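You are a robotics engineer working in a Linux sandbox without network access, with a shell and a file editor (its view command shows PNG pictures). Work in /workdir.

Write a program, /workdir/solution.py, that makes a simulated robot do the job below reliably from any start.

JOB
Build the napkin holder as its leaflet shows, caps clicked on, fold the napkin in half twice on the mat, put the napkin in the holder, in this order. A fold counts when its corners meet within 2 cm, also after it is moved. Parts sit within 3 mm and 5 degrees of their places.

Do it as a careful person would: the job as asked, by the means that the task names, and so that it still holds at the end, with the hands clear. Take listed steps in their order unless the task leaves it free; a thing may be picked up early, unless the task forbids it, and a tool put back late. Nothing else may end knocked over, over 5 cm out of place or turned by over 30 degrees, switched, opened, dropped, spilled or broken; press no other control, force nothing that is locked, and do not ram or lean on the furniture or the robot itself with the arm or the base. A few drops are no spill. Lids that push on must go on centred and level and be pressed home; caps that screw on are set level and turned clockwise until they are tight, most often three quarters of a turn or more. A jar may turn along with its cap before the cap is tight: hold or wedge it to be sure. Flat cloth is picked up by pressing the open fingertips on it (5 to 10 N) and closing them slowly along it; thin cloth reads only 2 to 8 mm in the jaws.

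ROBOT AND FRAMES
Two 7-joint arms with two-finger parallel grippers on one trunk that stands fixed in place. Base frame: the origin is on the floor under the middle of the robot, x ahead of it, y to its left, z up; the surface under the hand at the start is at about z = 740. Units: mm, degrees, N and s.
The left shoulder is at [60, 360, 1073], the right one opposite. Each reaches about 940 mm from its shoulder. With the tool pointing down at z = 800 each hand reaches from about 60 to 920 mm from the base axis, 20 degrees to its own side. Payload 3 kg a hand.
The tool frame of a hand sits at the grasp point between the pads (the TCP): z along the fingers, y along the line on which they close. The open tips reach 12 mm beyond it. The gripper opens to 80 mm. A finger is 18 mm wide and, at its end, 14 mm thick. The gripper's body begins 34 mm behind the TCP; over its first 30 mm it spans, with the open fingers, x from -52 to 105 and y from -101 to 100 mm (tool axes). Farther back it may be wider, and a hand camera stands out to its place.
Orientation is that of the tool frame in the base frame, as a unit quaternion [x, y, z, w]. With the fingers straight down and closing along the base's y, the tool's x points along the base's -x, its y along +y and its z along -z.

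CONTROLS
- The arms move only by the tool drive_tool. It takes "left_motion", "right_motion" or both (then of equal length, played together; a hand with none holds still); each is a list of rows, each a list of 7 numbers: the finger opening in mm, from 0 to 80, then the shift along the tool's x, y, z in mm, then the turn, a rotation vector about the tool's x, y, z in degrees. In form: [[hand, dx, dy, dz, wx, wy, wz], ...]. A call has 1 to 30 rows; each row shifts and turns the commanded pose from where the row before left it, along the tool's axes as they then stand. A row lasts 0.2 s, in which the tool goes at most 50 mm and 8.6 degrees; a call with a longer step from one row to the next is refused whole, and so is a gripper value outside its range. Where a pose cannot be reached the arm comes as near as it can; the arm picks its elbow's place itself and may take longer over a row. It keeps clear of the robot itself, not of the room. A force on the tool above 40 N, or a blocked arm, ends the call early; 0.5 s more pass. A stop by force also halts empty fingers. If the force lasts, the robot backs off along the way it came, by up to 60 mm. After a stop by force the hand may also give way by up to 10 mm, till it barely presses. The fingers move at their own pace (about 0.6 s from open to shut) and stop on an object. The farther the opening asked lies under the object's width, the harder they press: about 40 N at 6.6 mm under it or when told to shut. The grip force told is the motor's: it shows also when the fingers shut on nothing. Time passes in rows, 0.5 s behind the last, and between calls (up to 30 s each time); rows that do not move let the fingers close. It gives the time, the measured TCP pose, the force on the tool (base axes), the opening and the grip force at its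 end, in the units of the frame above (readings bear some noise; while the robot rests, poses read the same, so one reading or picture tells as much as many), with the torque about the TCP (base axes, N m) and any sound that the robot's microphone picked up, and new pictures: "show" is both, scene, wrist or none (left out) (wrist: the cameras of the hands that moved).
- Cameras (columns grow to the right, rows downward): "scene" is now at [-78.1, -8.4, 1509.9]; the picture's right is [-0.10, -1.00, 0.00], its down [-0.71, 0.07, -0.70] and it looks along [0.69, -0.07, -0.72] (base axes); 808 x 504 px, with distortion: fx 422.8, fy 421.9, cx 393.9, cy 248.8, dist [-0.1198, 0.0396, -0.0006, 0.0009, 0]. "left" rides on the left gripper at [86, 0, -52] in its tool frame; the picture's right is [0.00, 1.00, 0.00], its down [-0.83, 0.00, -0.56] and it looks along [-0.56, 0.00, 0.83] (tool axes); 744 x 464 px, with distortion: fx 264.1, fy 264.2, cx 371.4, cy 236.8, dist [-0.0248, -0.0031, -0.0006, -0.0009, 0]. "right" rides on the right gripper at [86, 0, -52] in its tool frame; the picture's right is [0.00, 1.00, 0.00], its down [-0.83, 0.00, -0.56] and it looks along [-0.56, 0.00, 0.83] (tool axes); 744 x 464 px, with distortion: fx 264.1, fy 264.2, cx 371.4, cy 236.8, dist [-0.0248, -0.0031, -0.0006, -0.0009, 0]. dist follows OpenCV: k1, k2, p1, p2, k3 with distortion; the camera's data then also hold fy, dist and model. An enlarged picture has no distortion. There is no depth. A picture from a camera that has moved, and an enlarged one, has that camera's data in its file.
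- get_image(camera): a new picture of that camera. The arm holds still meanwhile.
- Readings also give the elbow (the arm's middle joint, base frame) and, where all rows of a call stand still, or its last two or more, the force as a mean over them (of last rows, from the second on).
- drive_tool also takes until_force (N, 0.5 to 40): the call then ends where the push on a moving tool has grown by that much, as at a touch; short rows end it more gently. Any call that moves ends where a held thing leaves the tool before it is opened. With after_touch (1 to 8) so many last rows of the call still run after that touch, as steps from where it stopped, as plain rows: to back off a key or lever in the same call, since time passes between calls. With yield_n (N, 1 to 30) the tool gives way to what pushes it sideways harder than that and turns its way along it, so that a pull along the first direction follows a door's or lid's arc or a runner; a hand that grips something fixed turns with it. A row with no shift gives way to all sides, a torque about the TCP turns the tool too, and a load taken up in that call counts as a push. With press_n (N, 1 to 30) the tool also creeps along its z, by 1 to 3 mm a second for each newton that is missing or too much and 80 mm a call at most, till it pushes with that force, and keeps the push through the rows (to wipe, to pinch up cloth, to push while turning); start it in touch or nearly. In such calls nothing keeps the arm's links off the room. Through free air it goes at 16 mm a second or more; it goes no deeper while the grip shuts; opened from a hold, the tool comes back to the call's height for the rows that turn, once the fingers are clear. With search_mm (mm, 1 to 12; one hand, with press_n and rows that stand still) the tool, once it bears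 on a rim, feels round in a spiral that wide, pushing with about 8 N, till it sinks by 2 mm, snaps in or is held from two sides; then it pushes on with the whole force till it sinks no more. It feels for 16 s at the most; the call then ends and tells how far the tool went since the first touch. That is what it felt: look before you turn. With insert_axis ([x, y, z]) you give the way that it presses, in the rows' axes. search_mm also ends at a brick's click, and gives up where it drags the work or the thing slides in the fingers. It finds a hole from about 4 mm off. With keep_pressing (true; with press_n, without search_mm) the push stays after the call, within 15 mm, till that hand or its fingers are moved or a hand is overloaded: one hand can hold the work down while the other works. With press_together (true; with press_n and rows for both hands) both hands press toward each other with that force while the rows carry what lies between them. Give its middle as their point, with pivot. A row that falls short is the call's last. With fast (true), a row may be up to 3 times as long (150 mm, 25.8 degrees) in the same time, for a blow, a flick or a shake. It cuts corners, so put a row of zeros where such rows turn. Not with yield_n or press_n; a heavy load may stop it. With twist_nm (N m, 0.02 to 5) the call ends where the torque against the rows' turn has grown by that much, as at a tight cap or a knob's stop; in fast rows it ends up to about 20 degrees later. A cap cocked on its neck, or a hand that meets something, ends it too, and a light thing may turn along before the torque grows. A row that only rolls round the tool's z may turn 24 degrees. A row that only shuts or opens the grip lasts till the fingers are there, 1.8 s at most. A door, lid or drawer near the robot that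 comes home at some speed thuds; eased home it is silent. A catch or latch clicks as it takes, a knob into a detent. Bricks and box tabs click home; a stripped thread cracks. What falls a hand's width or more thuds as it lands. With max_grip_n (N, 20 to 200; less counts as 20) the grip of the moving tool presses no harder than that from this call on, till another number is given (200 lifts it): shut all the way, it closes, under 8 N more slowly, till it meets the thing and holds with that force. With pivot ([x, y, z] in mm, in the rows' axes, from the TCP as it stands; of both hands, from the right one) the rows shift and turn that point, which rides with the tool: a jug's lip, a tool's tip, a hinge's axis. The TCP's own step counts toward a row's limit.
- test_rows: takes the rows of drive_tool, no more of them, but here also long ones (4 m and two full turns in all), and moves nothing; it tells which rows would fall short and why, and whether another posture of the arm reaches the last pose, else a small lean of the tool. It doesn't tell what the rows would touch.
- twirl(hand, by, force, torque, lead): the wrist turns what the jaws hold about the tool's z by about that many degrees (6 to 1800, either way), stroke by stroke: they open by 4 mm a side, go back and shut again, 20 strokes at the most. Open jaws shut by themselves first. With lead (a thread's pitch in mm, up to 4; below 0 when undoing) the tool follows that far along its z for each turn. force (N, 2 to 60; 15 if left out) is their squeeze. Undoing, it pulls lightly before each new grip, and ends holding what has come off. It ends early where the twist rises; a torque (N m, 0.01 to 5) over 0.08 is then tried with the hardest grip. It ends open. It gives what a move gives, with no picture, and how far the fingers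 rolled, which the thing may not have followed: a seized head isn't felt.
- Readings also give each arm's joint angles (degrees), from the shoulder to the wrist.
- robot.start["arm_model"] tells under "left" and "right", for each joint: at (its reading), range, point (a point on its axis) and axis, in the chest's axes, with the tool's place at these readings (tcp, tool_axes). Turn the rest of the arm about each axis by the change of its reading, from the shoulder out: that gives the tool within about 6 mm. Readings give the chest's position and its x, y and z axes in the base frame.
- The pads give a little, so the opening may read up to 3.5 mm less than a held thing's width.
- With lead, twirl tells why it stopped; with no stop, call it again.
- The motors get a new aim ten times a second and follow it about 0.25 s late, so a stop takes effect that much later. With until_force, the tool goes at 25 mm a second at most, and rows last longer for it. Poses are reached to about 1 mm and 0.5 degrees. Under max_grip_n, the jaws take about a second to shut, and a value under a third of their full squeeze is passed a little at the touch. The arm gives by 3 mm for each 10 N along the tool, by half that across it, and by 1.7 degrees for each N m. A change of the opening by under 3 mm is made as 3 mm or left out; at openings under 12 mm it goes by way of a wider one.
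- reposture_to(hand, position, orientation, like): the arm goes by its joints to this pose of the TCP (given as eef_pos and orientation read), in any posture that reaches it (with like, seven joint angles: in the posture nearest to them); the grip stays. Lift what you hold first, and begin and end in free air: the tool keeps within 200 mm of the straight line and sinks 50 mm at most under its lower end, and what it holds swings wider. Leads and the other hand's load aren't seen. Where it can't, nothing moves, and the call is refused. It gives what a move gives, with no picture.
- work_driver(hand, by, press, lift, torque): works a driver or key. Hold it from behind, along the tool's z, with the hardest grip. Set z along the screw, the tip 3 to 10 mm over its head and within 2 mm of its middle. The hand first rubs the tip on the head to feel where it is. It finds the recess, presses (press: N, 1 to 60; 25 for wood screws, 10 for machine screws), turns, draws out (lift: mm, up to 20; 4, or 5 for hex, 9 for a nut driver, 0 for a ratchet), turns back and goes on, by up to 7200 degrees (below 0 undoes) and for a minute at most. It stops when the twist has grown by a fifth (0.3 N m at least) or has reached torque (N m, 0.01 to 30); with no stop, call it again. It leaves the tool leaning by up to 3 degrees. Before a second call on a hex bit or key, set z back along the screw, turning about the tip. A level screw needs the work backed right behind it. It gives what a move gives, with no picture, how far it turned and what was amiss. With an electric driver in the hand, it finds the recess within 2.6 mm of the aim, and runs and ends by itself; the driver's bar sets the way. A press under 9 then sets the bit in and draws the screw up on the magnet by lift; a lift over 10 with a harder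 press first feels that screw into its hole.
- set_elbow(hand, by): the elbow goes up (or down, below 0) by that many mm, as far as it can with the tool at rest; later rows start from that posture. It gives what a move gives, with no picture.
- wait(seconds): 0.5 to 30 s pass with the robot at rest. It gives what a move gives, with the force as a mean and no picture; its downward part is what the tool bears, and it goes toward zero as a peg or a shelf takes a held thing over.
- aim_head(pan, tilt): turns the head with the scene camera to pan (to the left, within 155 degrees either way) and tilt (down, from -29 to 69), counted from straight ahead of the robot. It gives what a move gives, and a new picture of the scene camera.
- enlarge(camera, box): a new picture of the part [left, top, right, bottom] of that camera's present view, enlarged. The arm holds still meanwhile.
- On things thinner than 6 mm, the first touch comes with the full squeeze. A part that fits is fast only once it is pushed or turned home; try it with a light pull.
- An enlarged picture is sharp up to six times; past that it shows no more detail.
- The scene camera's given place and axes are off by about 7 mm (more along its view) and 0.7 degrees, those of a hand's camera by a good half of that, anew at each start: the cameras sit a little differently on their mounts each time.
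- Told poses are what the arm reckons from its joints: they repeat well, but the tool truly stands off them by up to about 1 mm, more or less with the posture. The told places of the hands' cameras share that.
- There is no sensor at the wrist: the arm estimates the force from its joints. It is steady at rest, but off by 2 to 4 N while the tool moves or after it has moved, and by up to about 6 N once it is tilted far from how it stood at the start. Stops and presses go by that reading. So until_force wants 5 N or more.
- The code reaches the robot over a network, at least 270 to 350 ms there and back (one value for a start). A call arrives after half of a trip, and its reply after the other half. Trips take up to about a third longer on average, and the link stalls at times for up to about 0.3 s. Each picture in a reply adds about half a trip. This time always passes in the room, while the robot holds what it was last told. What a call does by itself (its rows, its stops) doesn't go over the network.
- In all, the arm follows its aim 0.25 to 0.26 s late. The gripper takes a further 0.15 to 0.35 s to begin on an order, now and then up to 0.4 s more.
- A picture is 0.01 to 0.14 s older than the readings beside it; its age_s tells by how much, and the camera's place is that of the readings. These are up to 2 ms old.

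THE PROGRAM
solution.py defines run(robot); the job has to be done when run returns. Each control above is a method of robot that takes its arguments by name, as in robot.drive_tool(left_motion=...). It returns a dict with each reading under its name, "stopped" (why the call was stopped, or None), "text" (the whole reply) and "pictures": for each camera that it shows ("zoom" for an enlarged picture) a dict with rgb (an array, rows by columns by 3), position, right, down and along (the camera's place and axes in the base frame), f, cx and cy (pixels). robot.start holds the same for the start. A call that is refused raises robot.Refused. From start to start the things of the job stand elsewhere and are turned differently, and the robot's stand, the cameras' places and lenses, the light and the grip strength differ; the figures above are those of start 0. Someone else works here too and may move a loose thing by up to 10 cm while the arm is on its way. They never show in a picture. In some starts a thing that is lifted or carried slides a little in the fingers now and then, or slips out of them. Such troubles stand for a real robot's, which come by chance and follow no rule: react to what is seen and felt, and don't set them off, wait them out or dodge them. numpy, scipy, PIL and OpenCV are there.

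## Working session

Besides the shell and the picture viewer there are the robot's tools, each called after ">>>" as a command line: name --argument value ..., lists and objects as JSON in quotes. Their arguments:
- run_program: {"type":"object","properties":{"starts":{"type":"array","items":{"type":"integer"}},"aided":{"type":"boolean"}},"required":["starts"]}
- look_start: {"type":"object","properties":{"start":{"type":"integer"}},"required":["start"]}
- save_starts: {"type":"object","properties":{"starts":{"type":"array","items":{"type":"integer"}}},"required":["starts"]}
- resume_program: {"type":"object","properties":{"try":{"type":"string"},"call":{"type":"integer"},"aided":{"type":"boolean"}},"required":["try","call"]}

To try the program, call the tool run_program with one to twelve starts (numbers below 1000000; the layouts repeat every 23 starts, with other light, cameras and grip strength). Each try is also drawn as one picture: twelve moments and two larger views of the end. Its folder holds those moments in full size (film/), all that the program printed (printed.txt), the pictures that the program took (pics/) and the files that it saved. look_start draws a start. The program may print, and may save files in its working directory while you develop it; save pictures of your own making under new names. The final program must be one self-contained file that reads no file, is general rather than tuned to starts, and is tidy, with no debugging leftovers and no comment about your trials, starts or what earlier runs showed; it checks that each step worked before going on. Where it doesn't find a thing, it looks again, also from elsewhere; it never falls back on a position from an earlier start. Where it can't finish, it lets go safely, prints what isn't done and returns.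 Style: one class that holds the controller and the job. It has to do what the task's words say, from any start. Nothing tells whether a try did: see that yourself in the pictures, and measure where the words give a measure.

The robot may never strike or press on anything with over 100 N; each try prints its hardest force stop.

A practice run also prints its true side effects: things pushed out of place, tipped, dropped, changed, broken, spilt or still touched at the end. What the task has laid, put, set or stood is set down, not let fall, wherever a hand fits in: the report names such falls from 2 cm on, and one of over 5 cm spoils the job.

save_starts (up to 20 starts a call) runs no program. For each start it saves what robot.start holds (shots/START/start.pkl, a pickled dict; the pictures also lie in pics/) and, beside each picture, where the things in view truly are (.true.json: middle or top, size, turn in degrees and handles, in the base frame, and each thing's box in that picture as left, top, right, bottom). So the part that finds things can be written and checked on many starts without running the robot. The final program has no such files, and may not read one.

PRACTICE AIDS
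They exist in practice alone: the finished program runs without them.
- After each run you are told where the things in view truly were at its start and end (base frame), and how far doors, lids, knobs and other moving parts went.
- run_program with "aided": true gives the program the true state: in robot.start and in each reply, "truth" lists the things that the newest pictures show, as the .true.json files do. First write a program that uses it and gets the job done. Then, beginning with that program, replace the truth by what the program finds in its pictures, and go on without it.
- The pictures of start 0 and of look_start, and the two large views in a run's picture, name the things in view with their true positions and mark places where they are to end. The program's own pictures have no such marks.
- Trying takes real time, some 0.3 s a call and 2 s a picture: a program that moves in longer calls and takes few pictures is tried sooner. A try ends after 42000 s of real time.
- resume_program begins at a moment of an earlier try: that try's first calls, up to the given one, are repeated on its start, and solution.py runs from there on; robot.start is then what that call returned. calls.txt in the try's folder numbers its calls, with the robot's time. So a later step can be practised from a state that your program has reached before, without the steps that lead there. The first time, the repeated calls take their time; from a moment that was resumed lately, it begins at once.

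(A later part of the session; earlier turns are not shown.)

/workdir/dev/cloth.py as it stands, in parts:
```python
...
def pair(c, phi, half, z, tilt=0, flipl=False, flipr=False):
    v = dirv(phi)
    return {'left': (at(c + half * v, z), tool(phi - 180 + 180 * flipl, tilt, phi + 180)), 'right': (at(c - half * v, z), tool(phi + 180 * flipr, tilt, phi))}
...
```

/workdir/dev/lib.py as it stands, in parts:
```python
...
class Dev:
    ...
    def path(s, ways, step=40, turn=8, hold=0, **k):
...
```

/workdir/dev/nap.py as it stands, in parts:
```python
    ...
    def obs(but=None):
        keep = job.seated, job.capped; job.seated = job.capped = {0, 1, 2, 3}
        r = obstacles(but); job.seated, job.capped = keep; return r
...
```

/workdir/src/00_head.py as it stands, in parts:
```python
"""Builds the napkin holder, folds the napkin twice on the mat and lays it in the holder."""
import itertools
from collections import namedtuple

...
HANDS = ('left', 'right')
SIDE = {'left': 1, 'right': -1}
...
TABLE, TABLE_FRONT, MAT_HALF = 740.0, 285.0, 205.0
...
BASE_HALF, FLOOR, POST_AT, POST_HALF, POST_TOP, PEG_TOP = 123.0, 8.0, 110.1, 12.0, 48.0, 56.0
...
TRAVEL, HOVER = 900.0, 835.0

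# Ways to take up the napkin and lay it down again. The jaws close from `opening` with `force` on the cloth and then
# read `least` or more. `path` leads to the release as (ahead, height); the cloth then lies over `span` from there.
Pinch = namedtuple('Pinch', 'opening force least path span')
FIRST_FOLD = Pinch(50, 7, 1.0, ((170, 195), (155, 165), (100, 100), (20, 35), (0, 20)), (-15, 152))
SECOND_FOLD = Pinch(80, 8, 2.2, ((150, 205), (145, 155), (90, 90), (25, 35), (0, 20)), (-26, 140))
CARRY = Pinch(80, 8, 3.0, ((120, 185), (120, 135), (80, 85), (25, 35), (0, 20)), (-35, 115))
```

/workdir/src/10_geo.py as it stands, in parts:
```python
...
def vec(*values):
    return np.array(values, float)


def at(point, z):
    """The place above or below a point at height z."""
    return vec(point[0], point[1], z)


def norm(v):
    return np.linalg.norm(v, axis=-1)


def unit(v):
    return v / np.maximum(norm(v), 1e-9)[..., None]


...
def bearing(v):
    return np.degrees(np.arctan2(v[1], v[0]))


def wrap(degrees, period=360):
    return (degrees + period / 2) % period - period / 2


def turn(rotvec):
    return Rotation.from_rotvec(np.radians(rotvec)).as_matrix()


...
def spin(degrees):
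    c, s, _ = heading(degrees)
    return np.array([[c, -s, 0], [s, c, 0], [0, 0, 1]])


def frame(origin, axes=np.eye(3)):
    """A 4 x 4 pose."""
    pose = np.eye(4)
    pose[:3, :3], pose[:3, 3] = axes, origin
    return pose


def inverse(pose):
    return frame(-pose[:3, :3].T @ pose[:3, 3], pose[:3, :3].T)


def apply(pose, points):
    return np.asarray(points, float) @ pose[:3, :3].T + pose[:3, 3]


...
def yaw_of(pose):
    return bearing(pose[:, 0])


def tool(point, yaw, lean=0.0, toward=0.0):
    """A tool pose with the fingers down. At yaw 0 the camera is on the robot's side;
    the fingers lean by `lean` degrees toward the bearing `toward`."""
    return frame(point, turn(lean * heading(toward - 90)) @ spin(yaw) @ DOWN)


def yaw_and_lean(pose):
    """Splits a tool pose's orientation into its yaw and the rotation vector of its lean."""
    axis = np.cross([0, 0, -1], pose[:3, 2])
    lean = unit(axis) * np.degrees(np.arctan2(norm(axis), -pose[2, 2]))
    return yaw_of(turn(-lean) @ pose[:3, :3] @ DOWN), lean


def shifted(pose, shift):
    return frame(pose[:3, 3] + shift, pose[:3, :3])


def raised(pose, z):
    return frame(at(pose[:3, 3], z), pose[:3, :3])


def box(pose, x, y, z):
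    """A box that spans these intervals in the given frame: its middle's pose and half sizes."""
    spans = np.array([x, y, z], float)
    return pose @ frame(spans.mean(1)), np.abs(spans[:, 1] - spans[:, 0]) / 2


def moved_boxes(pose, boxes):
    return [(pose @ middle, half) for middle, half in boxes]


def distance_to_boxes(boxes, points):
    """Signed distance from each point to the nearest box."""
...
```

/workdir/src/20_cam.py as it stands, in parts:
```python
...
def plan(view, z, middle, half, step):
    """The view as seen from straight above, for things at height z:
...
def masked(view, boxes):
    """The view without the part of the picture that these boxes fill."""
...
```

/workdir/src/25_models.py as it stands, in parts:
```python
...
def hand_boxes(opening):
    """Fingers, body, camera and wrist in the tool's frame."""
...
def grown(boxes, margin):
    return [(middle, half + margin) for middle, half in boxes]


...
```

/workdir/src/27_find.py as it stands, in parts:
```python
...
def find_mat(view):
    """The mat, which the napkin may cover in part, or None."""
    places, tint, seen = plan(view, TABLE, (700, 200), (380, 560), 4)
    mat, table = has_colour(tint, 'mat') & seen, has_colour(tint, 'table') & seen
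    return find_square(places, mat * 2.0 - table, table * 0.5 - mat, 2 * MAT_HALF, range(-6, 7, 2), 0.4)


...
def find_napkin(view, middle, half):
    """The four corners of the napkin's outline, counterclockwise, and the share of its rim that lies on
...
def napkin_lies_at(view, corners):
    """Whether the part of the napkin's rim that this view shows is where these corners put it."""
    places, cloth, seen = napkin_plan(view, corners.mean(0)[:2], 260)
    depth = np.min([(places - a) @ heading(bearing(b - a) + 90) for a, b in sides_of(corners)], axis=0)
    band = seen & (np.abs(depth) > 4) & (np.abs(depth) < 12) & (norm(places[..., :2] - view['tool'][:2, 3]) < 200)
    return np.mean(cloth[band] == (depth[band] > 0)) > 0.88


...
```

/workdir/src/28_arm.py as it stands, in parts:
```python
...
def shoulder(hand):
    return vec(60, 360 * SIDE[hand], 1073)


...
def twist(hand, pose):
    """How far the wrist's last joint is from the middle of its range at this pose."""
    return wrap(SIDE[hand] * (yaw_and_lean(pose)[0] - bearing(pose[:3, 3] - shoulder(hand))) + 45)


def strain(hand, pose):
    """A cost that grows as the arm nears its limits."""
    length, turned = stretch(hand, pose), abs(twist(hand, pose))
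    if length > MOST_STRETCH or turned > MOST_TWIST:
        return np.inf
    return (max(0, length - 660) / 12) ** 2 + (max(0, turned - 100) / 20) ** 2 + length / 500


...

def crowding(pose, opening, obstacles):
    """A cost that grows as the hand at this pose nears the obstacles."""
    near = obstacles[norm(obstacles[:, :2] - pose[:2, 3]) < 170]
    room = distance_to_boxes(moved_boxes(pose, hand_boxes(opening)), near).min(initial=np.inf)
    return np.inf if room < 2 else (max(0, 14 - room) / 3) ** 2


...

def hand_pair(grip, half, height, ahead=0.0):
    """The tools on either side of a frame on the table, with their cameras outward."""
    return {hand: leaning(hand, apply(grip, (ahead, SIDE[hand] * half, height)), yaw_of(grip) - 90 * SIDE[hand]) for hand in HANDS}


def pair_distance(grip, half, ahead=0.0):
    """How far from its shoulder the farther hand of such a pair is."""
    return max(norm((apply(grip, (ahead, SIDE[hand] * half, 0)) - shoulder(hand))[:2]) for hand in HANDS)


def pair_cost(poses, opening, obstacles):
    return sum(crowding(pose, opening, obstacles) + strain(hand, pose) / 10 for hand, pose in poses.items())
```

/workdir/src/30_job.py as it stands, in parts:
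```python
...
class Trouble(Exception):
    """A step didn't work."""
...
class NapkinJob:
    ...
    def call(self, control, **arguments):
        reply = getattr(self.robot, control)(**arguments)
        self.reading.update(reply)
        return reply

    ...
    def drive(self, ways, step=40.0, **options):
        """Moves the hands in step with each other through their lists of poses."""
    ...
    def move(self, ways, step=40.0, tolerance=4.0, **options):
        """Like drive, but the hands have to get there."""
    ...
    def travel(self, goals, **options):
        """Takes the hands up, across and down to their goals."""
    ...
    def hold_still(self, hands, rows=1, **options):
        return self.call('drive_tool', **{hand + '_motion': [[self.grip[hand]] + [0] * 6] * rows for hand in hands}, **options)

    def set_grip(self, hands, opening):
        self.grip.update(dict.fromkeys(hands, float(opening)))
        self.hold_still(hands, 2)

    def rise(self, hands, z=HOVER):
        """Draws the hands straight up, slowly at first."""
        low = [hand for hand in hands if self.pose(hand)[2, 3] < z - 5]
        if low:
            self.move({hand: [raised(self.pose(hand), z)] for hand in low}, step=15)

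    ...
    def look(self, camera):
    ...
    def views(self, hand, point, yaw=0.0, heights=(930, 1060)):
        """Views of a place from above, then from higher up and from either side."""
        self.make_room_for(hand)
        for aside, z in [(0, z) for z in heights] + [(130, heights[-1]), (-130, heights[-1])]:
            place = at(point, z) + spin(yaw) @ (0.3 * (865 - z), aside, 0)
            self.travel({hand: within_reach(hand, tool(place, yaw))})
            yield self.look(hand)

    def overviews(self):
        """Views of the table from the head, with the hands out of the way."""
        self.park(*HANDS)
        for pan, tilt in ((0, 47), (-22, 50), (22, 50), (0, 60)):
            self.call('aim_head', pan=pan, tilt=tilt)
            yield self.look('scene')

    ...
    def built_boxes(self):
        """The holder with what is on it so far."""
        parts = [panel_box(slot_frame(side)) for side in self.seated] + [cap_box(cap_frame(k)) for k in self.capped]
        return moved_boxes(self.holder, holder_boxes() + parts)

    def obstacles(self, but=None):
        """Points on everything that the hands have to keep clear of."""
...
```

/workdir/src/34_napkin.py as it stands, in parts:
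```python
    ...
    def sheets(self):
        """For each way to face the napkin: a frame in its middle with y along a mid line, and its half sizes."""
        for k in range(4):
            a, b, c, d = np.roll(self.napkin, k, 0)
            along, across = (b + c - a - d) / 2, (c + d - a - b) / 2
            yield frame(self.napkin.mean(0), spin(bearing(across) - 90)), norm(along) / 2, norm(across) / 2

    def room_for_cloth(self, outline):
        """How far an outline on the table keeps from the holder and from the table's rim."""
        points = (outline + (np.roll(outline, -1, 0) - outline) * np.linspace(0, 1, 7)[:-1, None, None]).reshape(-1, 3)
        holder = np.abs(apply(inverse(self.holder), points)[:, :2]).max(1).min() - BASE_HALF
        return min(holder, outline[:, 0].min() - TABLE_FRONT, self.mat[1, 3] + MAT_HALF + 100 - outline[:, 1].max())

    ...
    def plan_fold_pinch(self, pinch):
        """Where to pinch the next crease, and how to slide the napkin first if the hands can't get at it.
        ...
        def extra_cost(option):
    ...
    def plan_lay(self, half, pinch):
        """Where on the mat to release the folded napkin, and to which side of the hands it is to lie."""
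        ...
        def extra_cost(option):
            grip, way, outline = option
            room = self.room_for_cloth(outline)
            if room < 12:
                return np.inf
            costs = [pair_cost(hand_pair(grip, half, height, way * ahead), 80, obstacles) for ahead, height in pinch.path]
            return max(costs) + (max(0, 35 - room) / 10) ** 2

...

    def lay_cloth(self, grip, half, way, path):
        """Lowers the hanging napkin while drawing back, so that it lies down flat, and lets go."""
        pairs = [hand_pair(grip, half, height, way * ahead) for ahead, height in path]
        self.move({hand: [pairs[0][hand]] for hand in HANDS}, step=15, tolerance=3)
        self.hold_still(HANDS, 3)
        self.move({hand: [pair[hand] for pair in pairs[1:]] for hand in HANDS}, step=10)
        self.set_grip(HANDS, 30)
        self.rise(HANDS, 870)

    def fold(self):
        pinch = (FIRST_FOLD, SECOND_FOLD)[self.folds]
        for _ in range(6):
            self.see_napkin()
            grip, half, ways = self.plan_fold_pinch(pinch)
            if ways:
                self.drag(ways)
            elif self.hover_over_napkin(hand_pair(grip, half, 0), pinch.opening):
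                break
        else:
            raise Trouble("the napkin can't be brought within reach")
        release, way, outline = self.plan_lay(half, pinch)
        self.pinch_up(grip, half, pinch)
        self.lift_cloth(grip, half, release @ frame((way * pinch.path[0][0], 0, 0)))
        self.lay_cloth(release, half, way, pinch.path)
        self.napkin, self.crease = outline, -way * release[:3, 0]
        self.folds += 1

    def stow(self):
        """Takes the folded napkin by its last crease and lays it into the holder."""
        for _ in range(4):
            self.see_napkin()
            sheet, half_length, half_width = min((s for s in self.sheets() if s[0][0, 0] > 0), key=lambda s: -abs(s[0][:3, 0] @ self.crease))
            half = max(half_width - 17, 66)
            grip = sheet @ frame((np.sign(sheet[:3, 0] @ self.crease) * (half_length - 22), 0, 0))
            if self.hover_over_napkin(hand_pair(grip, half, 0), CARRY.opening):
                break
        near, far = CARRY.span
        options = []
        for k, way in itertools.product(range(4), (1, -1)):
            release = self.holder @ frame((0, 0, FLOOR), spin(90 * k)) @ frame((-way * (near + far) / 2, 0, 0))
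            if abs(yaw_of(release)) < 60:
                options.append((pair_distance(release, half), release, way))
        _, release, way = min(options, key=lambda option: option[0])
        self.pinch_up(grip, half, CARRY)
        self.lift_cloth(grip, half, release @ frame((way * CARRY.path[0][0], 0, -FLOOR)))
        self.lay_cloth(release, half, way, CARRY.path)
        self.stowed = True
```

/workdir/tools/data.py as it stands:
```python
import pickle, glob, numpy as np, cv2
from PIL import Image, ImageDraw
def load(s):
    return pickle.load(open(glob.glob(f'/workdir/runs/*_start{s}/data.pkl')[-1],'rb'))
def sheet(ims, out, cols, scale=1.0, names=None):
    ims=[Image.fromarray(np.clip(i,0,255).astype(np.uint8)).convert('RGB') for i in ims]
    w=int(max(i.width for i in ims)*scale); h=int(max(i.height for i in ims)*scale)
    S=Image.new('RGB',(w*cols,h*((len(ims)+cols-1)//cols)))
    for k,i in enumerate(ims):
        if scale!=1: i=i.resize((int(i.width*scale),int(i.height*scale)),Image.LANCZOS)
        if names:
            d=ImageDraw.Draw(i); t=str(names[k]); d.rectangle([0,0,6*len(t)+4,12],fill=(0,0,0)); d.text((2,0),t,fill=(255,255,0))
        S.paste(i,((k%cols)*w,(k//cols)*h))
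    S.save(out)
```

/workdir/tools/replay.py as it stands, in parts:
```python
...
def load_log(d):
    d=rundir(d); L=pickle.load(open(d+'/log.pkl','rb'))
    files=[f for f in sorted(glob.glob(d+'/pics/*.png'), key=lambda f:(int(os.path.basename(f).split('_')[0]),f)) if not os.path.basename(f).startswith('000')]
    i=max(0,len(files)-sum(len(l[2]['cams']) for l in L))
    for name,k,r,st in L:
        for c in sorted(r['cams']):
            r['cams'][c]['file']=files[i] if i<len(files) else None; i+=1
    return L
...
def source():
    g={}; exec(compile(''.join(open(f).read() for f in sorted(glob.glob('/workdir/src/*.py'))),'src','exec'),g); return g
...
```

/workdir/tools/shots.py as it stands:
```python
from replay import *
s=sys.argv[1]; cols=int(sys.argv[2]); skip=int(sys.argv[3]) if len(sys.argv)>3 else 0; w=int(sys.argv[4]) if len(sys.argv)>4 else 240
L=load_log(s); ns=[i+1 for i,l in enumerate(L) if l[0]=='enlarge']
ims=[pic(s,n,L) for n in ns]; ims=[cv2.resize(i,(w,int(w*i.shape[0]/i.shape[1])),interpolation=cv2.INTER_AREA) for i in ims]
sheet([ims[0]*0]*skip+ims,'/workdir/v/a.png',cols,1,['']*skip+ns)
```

```bash
cd /workdir && grep -E "NAP|SEEN" runs/030_start73/spy.txt | cut -d' ' -f4- | cut -c1-200; ls runs/030_start73/pics/*.png | xargs -n1 basename | sort -n | head -8 | tr '\n' ' '; ls runs/030_start73/pics/*.png | wc -l; cd tools;  python -c "
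from replay import *
L=load_log(73); print([(i+1,list(l[2]['cams'])) for i,l in enumerate(L) if l[2]['cams']][:8], sum(len(l[2]['cams']) for l in L))"
```

```text
NAP laid h20 w3.0/3.6 133,-83,2 124,-88,2 124,-88,1 128,-84,3 top 41 D [10  1  6  5 10  6]
NAP released h45 w30.0/29.7 182,-81,3 177,-84,2 177,-84,1 177,-82,4 top 15 D [6 1 4 5 6 3]
SEEN 167 171 try 80 62 True
NAP pinched h14 w15.5/15.8 114,-83,3 110,-85,1 109,-86,1 108,-83,4 top 33 D [5 1 4 6 6 4]
NAP hang h199 w6.3/7.3 13,-81,69 4,-85,69 0,-88,66 15,-81,75 top 217 D [10  6 19  6 15 13]
NAP laid h20 w6.3/7.3 120,-85,3 119,-87,1 115,-89,1 117,-83,4 top 38 D [3 4 7 4 7 5]
NAP released h44 w30.4/30.4 170,-73,3 169,-83,1 166,-85,1 166,-72,4 top 23 D [10  4 13  4 13 12]
SEEN 163 174 try 80 72 True
NAP pinched h14 w4.0/7.6 102,-75,3 103,-85,1 101,-87,1 94,-72,4 top 37 D [10  3 16  8 12 16]
NAP hang h198 w4.0/7.3 13,-80,82 5,-82,66 5,-80,61 16,-79,88 top 218 D [18  5 29  7 22 25]
NAP laid h20 w4.0/7.3 103,-84,3 117,-85,1 114,-86,1 100,-80,4 top 42 D [14  3 16  5 11 18]
NAP released h44 w30.0/30.4 154,-85,3 168,-87,1 164,-88,1 150,-82,4 top 24 D [14  4 16  5 11 19]
SEEN 164 170 try 80 62 True
NAP pinched h14 w3.6/6.6 98,-82,3 113,-83,1 110,-84,1 92,-79,4 top 34 D [15  3 19  7 12 22]
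NAP hang h196 w3.6/6.3 13,-86,84 -5,-78,65 -7,-85,66 18,-85,89 top 215 D [28  7 34  7 27 34]
NAP laid h19 w3.6/6.3 102,-89,3 118,-86,1 113,-90,1 99,-87,4 top 39 D [16  6 15  4 11 19]
NAP released h44 w29.7/30.4 142,-92,2 159,-89,1 155,-93,1 138,-89,3 top 28 D [17  6 18  5 13 21]
SEEN 160 168 try 80 52 True
NAP pinched h14 w5.9/7.3 96,-84,2 114,-82,1 110,-85,1 91,-82,3 top 34 D [18  5 20  6 14 23]
NAP hang h197 w4.3/6.9 12,-83,84 5,-77,65 3,-81,64 16,-82,89 top 216 D [21  5 28  6 22 27]
NAP laid h20 w4.3/6.9 101,-84,3 117,-82,1 116,-83,1 98,-82,4 top 39 D [16  1 18  4 15 19]
NAP released h44 w30.4/30.0 143,-85,3 159,-83,1 158,-85,1 136,-85,4 top 29 D [16  2 22  7 15 23]
114_scene.png 118_scene.png 120_zoom.png 122_zoom.png 123_scene.png 127_left.png 132_zoom.png 133_scene.png 41
[(4, ['scene']), (6, ['zoom']), (8, ['zoom']), (9, ['scene']), (13, ['left']), (17, ['zoom']), (18, ['scene']), (21, ['zoom'])] 40
```

```bash
cd /workdir/tools; python shots.py 73 4 2 260
```

```text
(no output)
```

View /workdir/v/a.png

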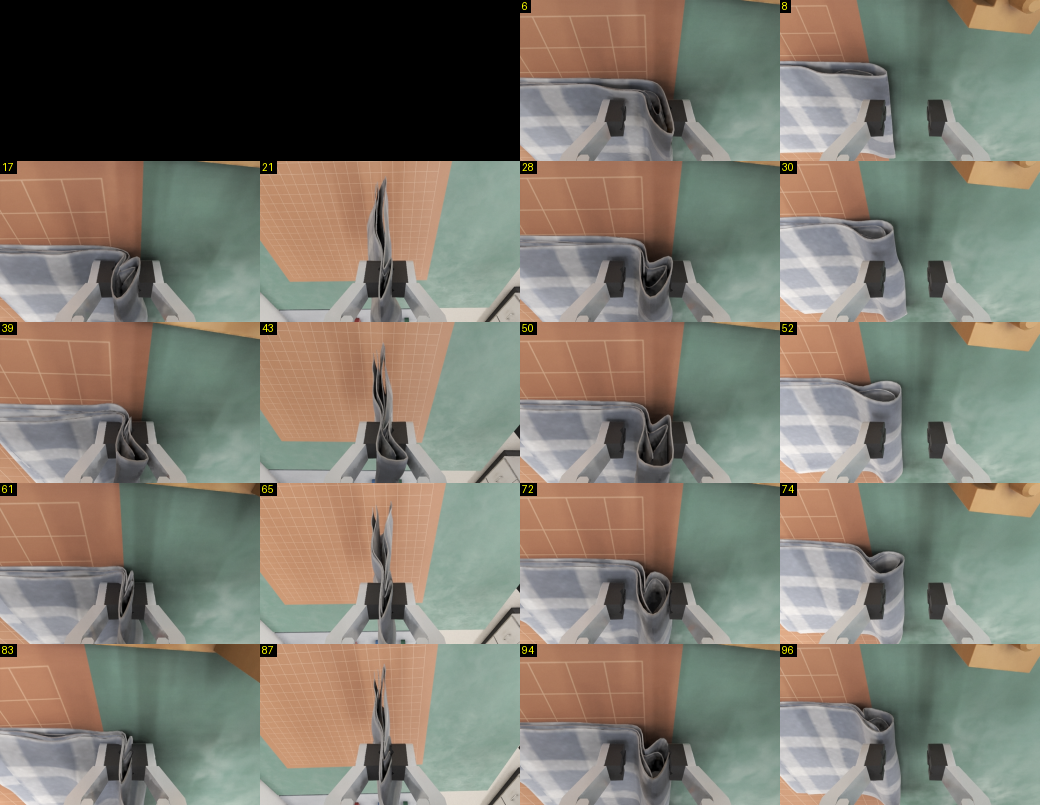

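```bash
cd /workdir && python - <<'E'
p='src/00_head.py'; s=open(p).read()
a=s.index('# Ways to take up')
s=s[:a]+'''# Ways to take up the napkin and lay it down again. The jaws close from `opening` with `force` on the cloth and then
# read `least` or more. `path` leads to the release as (ahead, height): it starts shallow, so that the free edges
# trail instead of tucking under. `sweep` lays the crease over. The cloth then lies over `span` from the release.
Pinch = namedtuple('Pinch', 'opening force least path sweep span')
FIRST_FOLD = Pinch(50, 7, 1.0, ((210, 178), (150, 148), (95, 92), (30, 32), (0, 20)), ((-20, 24), (-40, 45)), (-15, 152))
SECOND_FOLD = Pinch(80, 8, 2.2, ((190, 155), (135, 128), (86, 79), (30, 32), (0, 20)), ((-25, 24), (-50, 45)), (-35, 132))
CARRY = Pinch(80, 8, 3.0, ((170, 150), (120, 135), (78, 85), (30, 38), (0, 20)), ((-22, 24), (-28, 45)), (-54, 120))
'''
open(p,'w').write(s)
p='src/28_arm.py'; s=open(p).read()
a=s.index('def pair_cost')
s=s[:a]+'''def pair_cost(poses, opening, obstacles):
    return sum(crowding(pose, opening, obstacles) + strain(hand, pose) / 10 + (norm(yaw_and_lean(pose)[1]) / 12) ** 2
               for hand, pose in poses.items())
'''
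open(p,'w').write(s)
p='src/34_napkin.py'; s=open(p).read()
a=s.index('    def lay_cloth'); b=s.index('    def fold(self)')
s=s[:a]+'''    def lay_cloth(self, release, half, way, pinch):
        """Lowers the hanging napkin while drawing back, so that it lies down flat, and lets go."""
        def along(path):
            return {hand: [hand_pair(release, half, height, way * ahead)[hand] for ahead, height in path] for hand in HANDS}
        self.move(along(pinch.path[:1]), step=15, tolerance=3)
        self.hold_still(HANDS, 3)
        self.move(along(pinch.path[1:]), step=12)
        self.set_grip(HANDS, 26)
        self.move(along(pinch.sweep), step=8)
        self.rise(HANDS, 870)

'''+s[b:]
s=s.replace("self.lay_cloth(release, half, way, pinch.path)","self.lay_cloth(release, half, way, pinch)").replace("self.lay_cloth(release, half, way, CARRY.path)","self.lay_cloth(release, half, way, CARRY)")
s=s.replace("for ahead, height in pinch.path]\n            return max","for ahead, height in pinch.path + pinch.sweep]\n            return max")
s=s.replace("""                options.append((pair_distance(release, half), release, way))
        _, release, way = min(options, key=lambda option: option[0])""","""                costs = [pair_cost(hand_pair(release, half, height, way * ahead), 26, np.zeros((0, 3))) for ahead, height in CARRY.path + CARRY.sweep]
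                options.append((costs[0] + 2 * costs[-1], release, way))
        _, release, way = min(options, key=lambda option: option[0])""")
open(p,'w').write(s)
E
cd tools; cat > plan.py <<'E'
"""Runs the napkin planners on all layouts from the true places."""
import json, time
from replay import *
g=source(); globals().update({k:v for k,v in g.items() if not k.startswith('__')})
def job_for(s):
    T={}
    for f in glob.glob(f'/workdir/shots/{s}/pics/*.true.json'):
        j=json.load(open(f))
        for t in (j if isinstance(j,list) else j.get('things',j)): T.setdefault(t['name'],t)
    class R: start={}
    job=NapkinJob(R); job.holder=frame(at(T['holder']['centre'],740),spin(T['holder']['yaw'])); job.seated=job.capped={0,1,2,3}
    job.mat=frame(T['mat']['top']); job.napkin=np.array(T['napkin']['own_corners'],float); job.napkin[:,2]=740
    job.leaflet=frame((853,T['holder']['centre'][1],740)); return job
def lean(p): return int(norm(yaw_and_lean(p)[1]))
for s in map(int,sys.argv[1:] or range(23)):
    job=job_for(s); out='%2d'%s; t0=time.time()
    try:
        for k,pinch in enumerate((FIRST_FOLD,SECOND_FOLD)):
            job.folds=k; grip,half,ways=job.plan_fold_pinch(pinch)
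            if ways:
                M=ways['left'][-1]@inverse(ways['left'][0]); job.napkin=apply(M,job.napkin); grip=M@grip
            out+=' | %s pinch %d,%d,%d'%('drag%4d l%d'%(yaw_of(M),lean(ways['right'][0])) if ways else 'nodrag',*grip[:2,3],yaw_of(grip))
            rel,way,outline=job.plan_lay(half,pinch); job.napkin=outline if way>0 else outline[::-1]
            out+=' lay %d,%d,%d w%d lean %d/%d over %d'%(*rel[:2,3],yaw_of(rel),way,*[max(lean(p) for p in hand_pair(rel,half,z,way*a).values()) for a,z in (pinch.path[0],pinch.path[-1])],np.abs(apply(inverse(job.mat),outline)[:,:2]).max()-205)
    except Trouble as e: out+=' '+str(e)
    print(out,'%.0fs'%(time.time()-t0),flush=True)
E
timeout 500 python plan.py 22 1 3 4 6 12 0
```

```text
22 the hands can't get at the napkin 19s
 1 | drag -10 l9 pinch 491,385,3 lay 600,374,-29 w1 lean 11/0 over -1 | drag -59 l10 pinch 460,320,0 lay 577,294,-29 w1 lean 11/0 over 0 43s
 3 | drag -10 l9 pinch 549,360,-3 lay 600,384,-29 w1 lean 13/0 over -1 | drag -50 l9 pinch 480,330,9 lay 577,304,-29 w1 lean 13/0 over 0 24s
 4 | drag -19 l0 pinch 657,238,-15 lay 687,228,-10 w-1 lean 0/0 over -4 | drag -90 l0 pinch 600,240,-10 lay 672,155,-29 w-1 lean 0/0 over -10 87s
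 6 | drag -10 l0 pinch 572,282,7 lay 687,238,-10 w-1 lean 0/0 over -4 | drag -59 l0 pinch 559,210,20 lay 648,160,0 w-1 lean 0/0 over -11 51s
12 | drag   0 l0 pinch 709,98,6 lay 668,80,0 w-1 lean 0/0 over -11 | drag -70 l0 pinch 600,80,20 lay 551,30,0 w1 lean 0/0 over -11 18s
 0 | drag   0 l0 pinch 665,180,6 lay 531,100,0 w1 lean 0/0 over -11 | drag -70 l0 pinch 600,100,20 lay 551,20,0 w1 lean 0/0 over -11 156s
```

```bash
cd /workdir && python - <<'E'
p='src/00_head.py'; s=open(p).read()
s=s.replace("import itertools\n","import functools\nimport itertools\n",1)
open(p,'w').write(s)
p='src/10_geo.py'; s=open(p).read()
s=s.replace("""    return np.linalg.norm(v, axis=-1)
""","""    return np.sqrt(np.square(v).sum(-1))
""")
s=s.replace("""    return Rotation.from_rotvec(np.radians(rotvec)).as_matrix()
""","""    return cv2.Rodrigues(np.radians(vec(*rotvec)))[0]
""")
s=s.replace("axis = np.cross([0, 0, -1], pose[:3, 2])","axis = vec(pose[1, 2], -pose[0, 2], 0)")
open(p,'w').write(s)
p='src/28_arm.py'; s=open(p).read()
a=s.index('def crowding'); b=s.index('def hand_pair')
s=s[:a]+'''@functools.lru_cache(maxsize=None)
def room_around_hand(opening):
    """The distance to the hand on a 4 mm grid in the tool's frame, and where that grid begins."""
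    grid = np.stack(np.mgrid[-80:133:4, -128:129:4, -260:41:4], -1)
    return distance_to_boxes(hand_boxes(opening), grid.reshape(-1, 3)).reshape(grid.shape[:3]), grid[0, 0, 0]


def crowding(pose, opening, obstacles):
    """A cost that grows as the hand at this pose nears the obstacles."""
    distances, origin = room_around_hand(opening)
    room = ndimage.map_coordinates(distances, ((apply(inverse(pose), obstacles) - origin) / 4).T, order=1, cval=99).min(initial=99)
    return np.inf if room < 2 else (max(0, 14 - room) / 3) ** 2


def cheapest(options, extra_cost, enough=12):
    """Of (cost, option) pairs, the one that costs least with its extra cost. That is only worked out
    where it can matter, and only till there are enough workable options."""
    best = (np.inf, None)
    for cost, option in sorted(options, key=lambda pair: pair[0]):
        if cost >= best[0] or not enough:
            break
        cost += extra_cost(option)
        enough -= cost < np.inf
        best = min(best, (cost, option), key=lambda pair: pair[0])
    return best


'''+s[b:]
open(p,'w').write(s)
E
cd tools; cat > t16.py <<'E'
import sys; sys.argv=['x','--']
exec(open('plan.py').read().split('for s in map')[0])
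job=job_for(22); obs=job.obstacles(); print(len(obs), job.room_for_cloth(job.napkin))
for sheet,hl,hw in job.sheets():
    if abs(yaw_of(sheet))>45: continue
    for angle,shift in ((-20,vec(-220,-20,0)),(-30,vec(-220,-20,0)),(-30,vec(-240,0,0))):
        ways=[frame(sheet[:3, 3] + shift * t, spin(angle * t)) @ frame(-sheet[:3, 3]) for t in np.linspace(0, 1, 7)]
        print(angle,shift,'room',[int(job.room_for_cloth(apply(w,job.napkin))) for w in ways],pair_distance(ways[-1]@sheet,hw-17),pair_cost(hand_pair(ways[-1] @ sheet, hw - 17, 13), 50, obs))
        for aside in (25,55,85):
          spot=apply(sheet,(25-hl,aside-hw,0)); print(' ',spot,int(norm((spot-shoulder('right'))[:2])))
          for lean in (10,20,28):
            print('   ',lean,['%.0f/%.0f'%(max(strain('right',w@p) for w in ways),max(crowding(w@p,20,obs) for w in ways)) for yaw in range(-180,180,60) for p in [tool(at(spot,754+0.4*lean),yaw,lean,bearing(spot-shoulder('right')))]])
        break
E
python t16.py
```

```text
11200 41.0
-20 [-220.  -20.    0.] room [41, 42, 44, 47, 50, 51, 22] 758.2508884046384 0.4815362539423147
  [660.24 216.03 740.  ] 831
    10 ['inf/inf', 'inf/12', 'inf/0', 'inf/inf', 'inf/inf', 'inf/inf']
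    20 ['9/inf', 'inf/inf', 'inf/inf', '9/inf', '9/inf', '9/inf']
    28 ['4/inf', 'inf/inf', 'inf/inf', '4/inf', '4/inf', '4/inf']
  [645.79 242.32 740.  ] 840
    10 ['inf/inf', 'inf/0', 'inf/0', 'inf/inf', 'inf/4', 'inf/inf']
    20 ['14/inf', 'inf/0', 'inf/0', '14/inf', '14/inf', '14/inf']
    28 ['6/inf', 'inf/2', 'inf/0', '6/inf', '6/inf', '6/inf']
  [631.33 268.6  740.  ] 849
    10 ['inf/0', 'inf/0', 'inf/0', 'inf/0', 'inf/0', 'inf/0']
    20 ['inf/0', 'inf/0', 'inf/0', 'inf/0', 'inf/0', 'inf/0']
    28 ['10/1', 'inf/0', 'inf/0', '10/1', '10/0', '10/3']
```

```bash
cd /workdir && cat > src/34_napkin.py <<'E'

    # ------------------------------------------------------------ the napkin

    def see_napkin(self):
        """Measures the napkin's corners from above, and the first time also the mat."""
        for attempt in range(2):
            if self.napkin is None or attempt:
                spotted = (find_napkin(masked(view, grown(self.built_boxes(), 15)), (600, 200), (340, 480)) for view in self.overviews())
                self.napkin = next((found[0] for found in spotted if found), self.napkin)
            if self.napkin is None:
                break
            middle = self.napkin.mean(0)
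            for view in self.views('left', middle - (40, 0, 0), heights=(1070,)):
                view = masked(view, grown(self.built_boxes(), 3))
                self.mat = find_mat(view) if self.mat is None else self.mat
                found = find_napkin(view, middle[:2], 330)
                if found and self.mat is not None:
                    self.napkin = found[0]
                    return found[1]
        raise Trouble("the napkin isn't found")

    def sheets(self):
        """For each way to face the napkin: a frame in its middle with y along a mid line, and its half sizes."""
        for k in range(4):
            a, b, c, d = np.roll(self.napkin, k, 0)
            along, across = (b + c - a - d) / 2, (c + d - a - b) / 2
            yield frame(self.napkin.mean(0), spin(bearing(across) - 90)), norm(along) / 2, norm(across) / 2

    def room_for_cloth(self, outline):
        """How far an outline on the table keeps from the holder and from the table's rim."""
        points = (outline + (np.roll(outline, -1, 0) - outline) * np.linspace(0, 1, 7)[:-1, None, None]).reshape(-1, 3)
        holder = np.abs(apply(inverse(self.holder), points)[:, :2]).max(1).min() - BASE_HALF
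        return min(holder, outline[:, 0].min() - TABLE_FRONT, self.mat[1, 3] + MAT_HALF + 100 - outline[:, 1].max())

    def plan_press(self, hand, spots, motions, obstacles):
        """The cost and pose for a hand to press on one of these spots, the first being best, and follow the motions."""
        options = []
        for (rank, spot), lean, yaw in itertools.product(enumerate(spots), (0, 10, 20, 28), range(-180, 180, 30)):
            pose = tool(at(spot, TABLE + 14 + 0.4 * lean), yaw, lean, bearing(spot - shoulder(hand)))
            effort = max(strain(hand, motion @ pose) for motion in (motions[0], motions[-1]))
            options.append((rank + lean / 5 + effort / 5 + abs(twist(hand, motions[len(motions) // 2] @ pose)) / 100, pose))
        return cheapest(options, lambda pose: max(crowding(motion @ pose, 20, obstacles) + strain(hand, motion @ pose) / 50
                                                  for motion in motions), enough=4)

    def plan_pinch(self, pinch):
        """Where to pinch the next crease, and how to slide the napkin first if the hands can't get at it.
        Returns the crease's frame, half the distance of the hands, and the hands' ways for sliding or None."""
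        obstacles, options = self.obstacles(), []
        room = min(self.room_for_cloth(self.napkin), 12) - 2
        for sheet, length, width in self.sheets():
            for angle in range(-100, 101, 10):
                yaw = wrap(yaw_of(sheet) + angle)
                if width > 1.5 * length or abs(yaw) > 45:
                    continue
                for dx, dy in itertools.product(range(-300, 61, 20), range(-120, 121, 20)):
                    distance = pair_distance(frame(sheet[:3, 3] + (dx, dy, 0), spin(yaw)), width - INSET)
                    effort = 3 + abs(angle) / 15 + np.hypot(dx, dy) / 60 + (max(0, distance - 735) / 15) ** 2
                    if distance < 765:
                        options.append(((yaw / 25) ** 2 + effort * any((angle, dx, dy)),
                                        dict(sheet=sheet, length=length, width=width, angle=angle, shift=vec(dx, dy, 0))))

        def extra_cost(option):
            sheet, length, width = option['sheet'], option['length'], option['width']
            motions = slide(sheet[:3, 3], option['shift'], option['angle'])
            cost = pair_cost(hand_pair(motions[-1] @ sheet, width - INSET, 13), pinch.opening, obstacles)
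            if cost == np.inf or not (option['angle'] or option['shift'].any()):
                return cost
            if any(self.room_for_cloth(apply(motion, self.napkin)) < room for motion in motions):
                return np.inf
            option['ways'] = {}
            for hand in HANDS:
                if self.folds:
                    end = np.sign(sheet[1, 0]) * SIDE[hand]
                    spots = [(end * (length - inset), 0, 0) for inset in (30, 55)]
                else:
                    spots = [(25 - length, SIDE[hand] * (width - inset), 0) for inset in (25, 55, 85)]
                effort, pose = self.plan_press(hand, apply(sheet, spots), motions, obstacles)
                if pose is None:
                    return np.inf
                cost, option['ways'][hand] = cost + effort, [motion @ pose for motion in motions]
            return cost

        _, option = cheapest(options, extra_cost, enough=6)
        if option is None:
            corner, middle = min(self.napkin, key=lambda corner: corner[0]), self.napkin.mean(0)
            motions = slide(middle, vec(min(380 - corner[0], -20), np.clip(self.mat[1, 3] + 30 - middle[1], -80, 80), 0), 0)
            _, pose = self.plan_press('left', [corner + 40 * unit(middle - corner)], motions, obstacles)
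            if pose is None or corner[0] < 340:
                raise Trouble("the hands can't get at the napkin")
            return None, None, {'left': [motion @ pose for motion in motions]}
        return option['sheet'], option['width'] - INSET, option.get('ways')

    def hover_over_napkin(self, poses, opening):
        """Brings the hands over these poses. Returns whether the napkin still lies where it was measured."""
        self.grip = dict.fromkeys(HANDS, float(opening))
        self.travel({hand: raised(pose, HOVER + 15) for hand, pose in poses.items()})
        others = {hand: moved_boxes(self.pose(other), hand_boxes(opening)) for hand, other in zip(HANDS, HANDS[::-1])}
        return all(napkin_lies_at(masked(self.look(hand), grown(self.built_boxes() + others[hand], 5)), self.napkin) for hand in poses)

    def drag(self, ways):
        """Slides the napkin with the fingertips pressed on it."""
        if not self.hover_over_napkin({hand: way[0] for hand, way in ways.items()}, 20):
            return
        self.move({hand: [shifted(way[0], (0, 0, 25)), shifted(way[0], (0, 0, 3))] for hand, way in ways.items()}, step=20)
        self.hold_still(ways, 5, press_n=4)
        self.drive({hand: [raised(pose, self.pose(hand)[2, 3]) for pose in way[1:]] for hand, way in ways.items()}, step=20, press_n=4)
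        self.napkin = apply(ways['left'][-1] @ inverse(ways['left'][0]), self.napkin)
        self.rise(HANDS, 860)

    def path_cost(self, release, half, way, pinch, obstacles):
        return max(pair_cost(hand_pair(release, half, height, way * ahead), 80 if height < 25 and not ahead else 26, obstacles)
                   for ahead, height in pinch.path + pinch.sweep)

    def plan_stow(self, half, way):
        """The cost and the frame for releasing the napkin in the holder, with its free edge to this side."""
        obstacles = self.obstacles()
        obstacles = obstacles[obstacles[:, 2] > TABLE + FLOOR + 10]
        releases = [self.holder @ frame((0, 0, FLOOR), spin(yaw)) @ frame((-way * sum(CARRY.span) / 2, 0, 0)) for yaw in range(0, 360, 90)]
        release = min(releases, key=lambda release: abs(yaw_of(release)))
        return max(pair_cost(hand_pair(release, half, height, way * ahead), 26, obstacles) for ahead, height in CARRY.path + CARRY.sweep), release

    def plan_lay(self, half, pinch):
        """Where on the mat to release the folded napkin, to which side of the hands it is to lie, and its outline there."""
        obstacles, options = self.obstacles(), []
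        near, far = pinch.span
        for way, yaw in itertools.product((1, -1), range(-50, 51, 10)):
            later = min(self.plan_stow(half, way)[0], 100) + (yaw / 30) ** 2 if pinch is SECOND_FOLD else ((abs(yaw) - 25) / 20) ** 2
            for x, y in itertools.product(range(-130, 131, 10), repeat=2):
                release = frame(apply(self.mat, (x, y, 0)), spin(yaw)) @ frame((-way * (near + far) / 2, 0, 0))
                outline = apply(release, [(way * ahead, way * side * (half + INSET), 0) for ahead, side in ((near, -1), (far, -1), (far, 1), (near, 1))])
                overhang = np.abs(apply(inverse(self.mat), outline)[:, :2]).max() - MAT_HALF
                distance = pair_distance(release, half, -way * 15)
                if overhang < 25 and (distance < 762 or pinch is FIRST_FOLD):
                    cost = (max(0, overhang + 8) / 6) ** 2 + (max(0, distance - 740) / 15) ** 2 + distance / 200
                    cost += (max(0, pair_distance(release, half, way * pinch.path[0][0]) - 760) / 40) ** 2
                    options.append((later + cost, (release, way, outline)))

        def extra_cost(option):
            release, way, outline = option
            trail = outline + np.outer((0, 1, 1, 0), release[:3, 0] * way * (pinch.path[0][0] - far))
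            room = self.room_for_cloth(trail)
            return np.inf if room < 12 else self.path_cost(release, half, way, pinch, obstacles) + (max(0, 35 - room) / 10) ** 2

        _, option = cheapest(options, extra_cost, enough=30)
        if option is None:
            raise Trouble('there is no room on the mat')
        return option

    def pinch_up(self, grip, half, pinch):
        """Presses the open jaws on the napkin and closes them slowly."""
        poses = hand_pair(grip, half, 16)
        self.move({hand: [shifted(pose, (0, 0, 20)), pose] for hand, pose in poses.items()}, step=20, tolerance=2.5)
        steps = round(pinch.opening / 4.3)
        rows = [[opening] + [0] * 6 for opening in [pinch.opening] * 6 + np.linspace(pinch.opening, 0, steps + 1)[1:].tolist() + [0, 0]]
        self.call('drive_tool', left_motion=rows, right_motion=rows, press_n=pinch.force)
        self.grip = dict.fromkeys(HANDS, 0.0)

    def move_pair(self, stations, half, **options):
        """Takes both hands through stations of (frame on the table, ahead, height)."""
        pairs = [hand_pair(grip, half, height, ahead) for grip, ahead, height in stations]
        self.move({hand: [pair[hand] for pair in pairs] for hand in HANDS}, **options)

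    def lift_cloth(self, grip, half, goal):
        """Lifts the pinched napkin till it hangs free, and carries it over the goal."""
        self.move_pair([(grip, 0, 110), (grip, 0, 250)], half, step=15, tolerance=6)
        motions = slide(grip[:3, 3], at(goal[:3, 3] - grip[:3, 3], 0), wrap(yaw_of(goal) - yaw_of(grip)))
        self.move_pair([(motion @ grip, 0, 250) for motion in motions[1:]], half, step=18, tolerance=6)

    def lay_cloth(self, release, half, way, pinch):
        """Lowers the hanging napkin while drawing back, so that it lies down flat, and lets go."""
        path, sweep = ([(release, way * ahead, height) for ahead, height in part] for part in (pinch.path, pinch.sweep))
        self.move_pair(path[:1], half, step=15, tolerance=3)
        self.hold_still(HANDS, 3)
        self.move_pair(path[1:], half, step=12)
        self.set_grip(HANDS, 26)
        self.move_pair(sweep, half, step=8)
        self.rise(HANDS, 870)

    def fold(self):
        pinch = (FIRST_FOLD, SECOND_FOLD)[self.folds]
        for _ in range(6):
            self.see_napkin()
            grip, half, ways = self.plan_pinch(pinch)
            if ways:
                self.drag(ways)
            elif self.hover_over_napkin(hand_pair(grip, half, 0), pinch.opening):
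                break
        else:
            raise Trouble("the napkin can't be brought within reach")
        release, way, outline = self.plan_lay(half, pinch)
        self.pinch_up(grip, half, pinch)
        self.lift_cloth(grip, half, release @ frame((way * pinch.path[0][0], 0, 0)))
        self.lay_cloth(release, half, way, pinch)
        self.napkin, self.crease = outline, -way * release[:3, 0]
        self.folds += 1

    def stow(self):
        """Takes the folded napkin by its last crease and lays it into the holder."""
        for _ in range(4):
            self.see_napkin()
            sheet, length, width = max((s for s in self.sheets() if s[0][0, 0] > 0), key=lambda s: abs(s[0][:3, 0] @ self.crease))
            half, way = max(width - INSET, 66), -np.sign(sheet[:3, 0] @ self.crease)
            grip = sheet @ frame((-way * (length - 22), 0, 0))
            if self.hover_over_napkin(hand_pair(grip, half, 0), CARRY.opening):
                break
        _, release = self.plan_stow(half, way)
        self.pinch_up(grip, half, CARRY)
        self.lift_cloth(grip, half, release @ frame((way * CARRY.path[0][0], 0, 0)))
        self.lay_cloth(release, half, way, CARRY)
        self.stowed = True
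E
python - <<'E'
p='src/00_head.py'; s=open(p).read()
s+="INSET = 17.0\n"
open(p,'w').write(s)
p='src/10_geo.py'; s=open(p).read()
s=s.replace("def box(pose, x, y, z):",'''def slide(middle, shift, angle):
    """Motions that shift a thing and turn it about its middle, from none to the whole in eight steps."""
    return [frame(middle + shift * t, spin(angle * t)) @ frame(-middle) for t in np.linspace(0, 1, 9)]


def box(pose, x, y, z):''')
open(p,'w').write(s)
p='tools/plan.py'; s=open(p).read()
s=s.replace("plan_fold_pinch","plan_pinch").replace("job.napkin=outline if way>0 else outline[::-1]","job.napkin=outline")
s=s.replace("    except Trouble","        c,r=job.plan_stow(half,way); out+=' | stow %.0f lean %d/%d'%(c,*[max(lean(p) for p in hand_pair(r,half,z,way*a).values()) for a,z in (CARRY.path[0],CARRY.sweep[-1])])\n    except Trouble")
s=s.replace("            if ways:\n","            if grip is None: job.napkin=apply(ways['left'][-1]@inverse(ways['left'][0]),job.napkin); out+=' PRE'; grip,half,ways=job.plan_pinch(pinch)\n            if ways:\n")
open(p,'w').write(s)
E
cd tools; nproc; seq 0 22 | timeout 550 xargs -P 6 -n 1 python plan.py | sort -n
```

```text
2
 0 | drag   0 l0 pinch 665,180,6 lay 562,131,-10 w1 lean 0/0 over -14 | drag -59 l0 pinch 630,119,20 lay 551,20,0 w1 lean 0/0 over -11 | stow 2 lean 11/0 21s
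 1 | drag -10 l9 pinch 551,325,3 lay 575,383,-20 w1 lean 21/0 over 0 | drag -59 l10 pinch 520,280,10 lay 541,240,0 w1 lean 23/0 over -1 | stow 2 lean 0/0 30s
 2 | nodrag pinch 694,200,0 lay 697,158,-10 w-1 lean 0/0 over -14 | drag -59 l0 pinch 610,170,20 lay 648,80,0 w-1 lean 0/0 over -11 | stow 6 lean 0/7 23s
 3 | drag   0 l9 pinch 509,360,6 lay 575,393,-20 w1 lean 23/0 over 0 | drag -70 l19 pinch 460,330,0 lay 541,260,0 w1 lean 28/0 over -1 | stow 2 lean 0/0 33s
 4 | drag   0 l0 pinch 577,258,4 lay 585,283,-20 w1 lean 5/0 over -10 | drag -59 l0 pinch 570,219,10 lay 672,155,-29 w-1 lean 0/0 over -10 | stow 2 lean 0/0 24s
 5 | nodrag pinch 651,277,-4 lay 585,293,-20 w1 lean 6/0 over -10 | drag -49 l0 pinch 570,210,19 lay 648,150,0 w-1 lean 0/0 over -11 | stow 3 lean 0/0 22s
 6 | drag -10 l0 pinch 592,262,7 lay 575,303,-20 w1 lean 6/0 over 0 | drag -49 l0 pinch 560,220,19 lay 657,161,-10 w-1 lean 0/0 over -8 | stow 3 lean 0/0 22s
 7 | drag -10 l0 pinch 606,265,3 lay 575,303,-20 w1 lean 6/0 over 0 | drag -49 l0 pinch 540,240,20 lay 587,244,-29 w1 lean 4/0 over -10 | stow 2 lean 0/0 22s
 8 | drag   0 l0 pinch 656,191,4 lay 552,181,-10 w1 lean 0/0 over -4 | drag -70 l0 pinch 620,169,10 lay 561,50,0 w1 lean 0/0 over -11 | stow 3 lean 14/0 22s
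 9 | drag   0 l0 pinch 632,269,-2 lay 552,301,-10 w1 lean 13/0 over 0 | drag -70 l0 pinch 540,250,10 lay 638,170,0 w-1 lean 0/0 over -1 | stow 3 lean 0/0 26s
10 | drag   0 l0 pinch 575,293,5 lay 595,283,-20 w1 lean 7/0 over -20 | drag -49 l0 pinch 560,219,19 lay 587,234,-29 w1 lean 3/0 over -10 | stow 2 lean 0/0 23s
11 | drag   0 l0 pinch 579,290,3 lay 585,293,-20 w1 lean 7/0 over -11 | drag -49 l0 pinch 550,230,20 lay 587,254,-29 w1 lean 6/0 over -10 | stow 2 lean 0/0 23s
12 | drag   0 l0 pinch 709,98,6 lay 697,68,-10 w-1 lean 0/0 over -9 | drag -59 l0 pinch 630,80,20 lay 551,30,0 w1 lean 0/0 over -11 | stow inf lean 29/0 24s
13 | drag   0 l0 pinch 582,277,9 lay 585,273,-20 w1 lean 4/0 over -10 | drag -49 l0 pinch 570,210,19 lay 665,153,-20 w-1 lean 0/0 over -7 | stow 3 lean 0/0 21s
14 | drag -10 l10 pinch 603,280,2 lay 585,293,-20 w1 lean 7/0 over -10 | drag -49 l0 pinch 570,210,20 lay 672,165,-29 w-1 lean 0/0 over -10 | stow 2 lean 0/0 24s
15 | drag -29 l9 pinch 551,348,-6 lay 575,383,-20 w1 lean 20/0 over 0 | drag -70 l19 pinch 500,299,0 lay 562,268,-10 w1 lean 24/0 over -8 | stow 2 lean 0/0 30s
16 | drag   0 l0 pinch 586,287,2 lay 585,283,-20 w1 lean 4/0 over -10 | drag -59 l0 pinch 550,239,10 lay 672,155,-29 w-1 lean 0/0 over -10 | stow 2 lean 0/0 23s
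17 | drag   0 l0 pinch 635,222,8 lay 585,243,-20 w1 lean 0/0 over -10 | drag -59 l0 pinch 610,180,10 lay 665,103,-20 w-1 lean 0/0 over -7 | stow 3 lean 0/0 24s
18 | drag   0 l0 pinch 619,280,-6 lay 585,283,-20 w1 lean 5/0 over -10 | drag -59 l0 pinch 590,200,10 lay 657,151,-10 w-1 lean 0/0 over -8 | stow 3 lean 0/0 20s
19 | drag   0 l0 pinch 603,243,8 lay 585,293,-20 w1 lean 7/0 over -10 | drag -49 l0 pinch 570,210,20 lay 648,150,0 w-1 lean 0/0 over -11 | stow 3 lean 0/0 19s
20 | drag -19 l20 pinch 579,316,-3 lay 575,363,-20 w1 lean 17/0 over 0 | drag -49 l10 pinch 500,280,20 lay 574,286,-20 w1 lean 20/0 over -7 | stow 2 lean 0/0 19s
21 | drag   0 l0 pinch 610,313,-12 lay 585,293,-20 w1 lean 7/0 over -10 | drag -59 l0 pinch 570,229,10 lay 587,244,-29 w1 lean 4/0 over -10 | stow 2 lean 0/0 13s
22 | drag -29 l28 pinch 539,345,-1 lay 575,373,-20 w1 lean 19/0 over -1 | drag -59 l20 pinch 480,309,10 lay 562,268,-10 w1 lean 24/0 over -8 | stow 2 lean 0/0 11s
```

```bash
cd /workdir/tools; cat > t16.py <<'E'
import sys; sys.argv=['x','--']
exec(open('plan.py').read().split('for s in map')[0])
job=job_for(12); obs=job.obstacles(); obs=obs[obs[:,2]>758]
for way in (1,-1):
  c,r=job.plan_stow(67,way)
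  for a,z in CARRY.path+CARRY.sweep:
    print(way,a,z,[(lean(hand_pair(r,67,z+dz,way*a)['left']),round(strain('left',hand_pair(r,67,z+dz,way*a)['left']),1),round(crowding(hand_pair(r,67,z+dz,way*a)['left'],26,obs),1)) for dz in (0,8,16)])
E
python t16.py | sed 's/np.float64//g'
```

```text
1 170 150 [(29, inf, 0.0), (29, inf, 0.0), (29, inf, 0.0)]
1 120 135 [(29, (10.4), 0.0), (29, (10.1), 0.0), (29, (9.9), 0.0)]
1 78 85 [(18, (9.7), 0.0), (17, (10.7), 0.0), (17, (10.4), 0.0)]
1 30 38 [(6, (10.4), (3.7)), (6, (9.9), (0.4)), (6, (9.5), 0.0)]
1 0 20 [(0, (10.4), (2.0)), (0, (9.8), (1.7)), (0, (9.4), (0.1))]
1 -22 24 [(0, (5.1), (1.5)), (0, (4.8), (0.5)), (0, (4.5), 0.0)]
1 -28 45 [(0, (3.2), (0.0)), (0, (3.0), 0.0), (0, (2.9), 0.0)]
-1 170 150 [(0, (1.2), 0.0), (0, (1.2), 0.0), (0, (1.2), 0.0)]
-1 120 135 [(0, (1.3), 0.0), (0, (1.3), 0.0), (0, (1.3), 0.0)]
-1 78 85 [(0, (5.6), 0.0), (0, (5.5), 0.0), (0, (5.4), 0.0)]
-1 30 38 [(9, (9.6), (5.1)), (7, (10.6), (1.2)), (7, (10.1), 0.0)]
-1 0 20 [(18, (10.0), (6.6)), (17, (10.5), (0.1)), (17, (9.8), 0.0)]
-1 -22 24 [(25, (10.2), inf), (24, (10.4), (4.5)), (23, (10.7), (0.1))]
-1 -28 45 [(25, (10.4), (0.0)), (24, (10.7), 0.0), (24, (10.1), 0.0)]
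```

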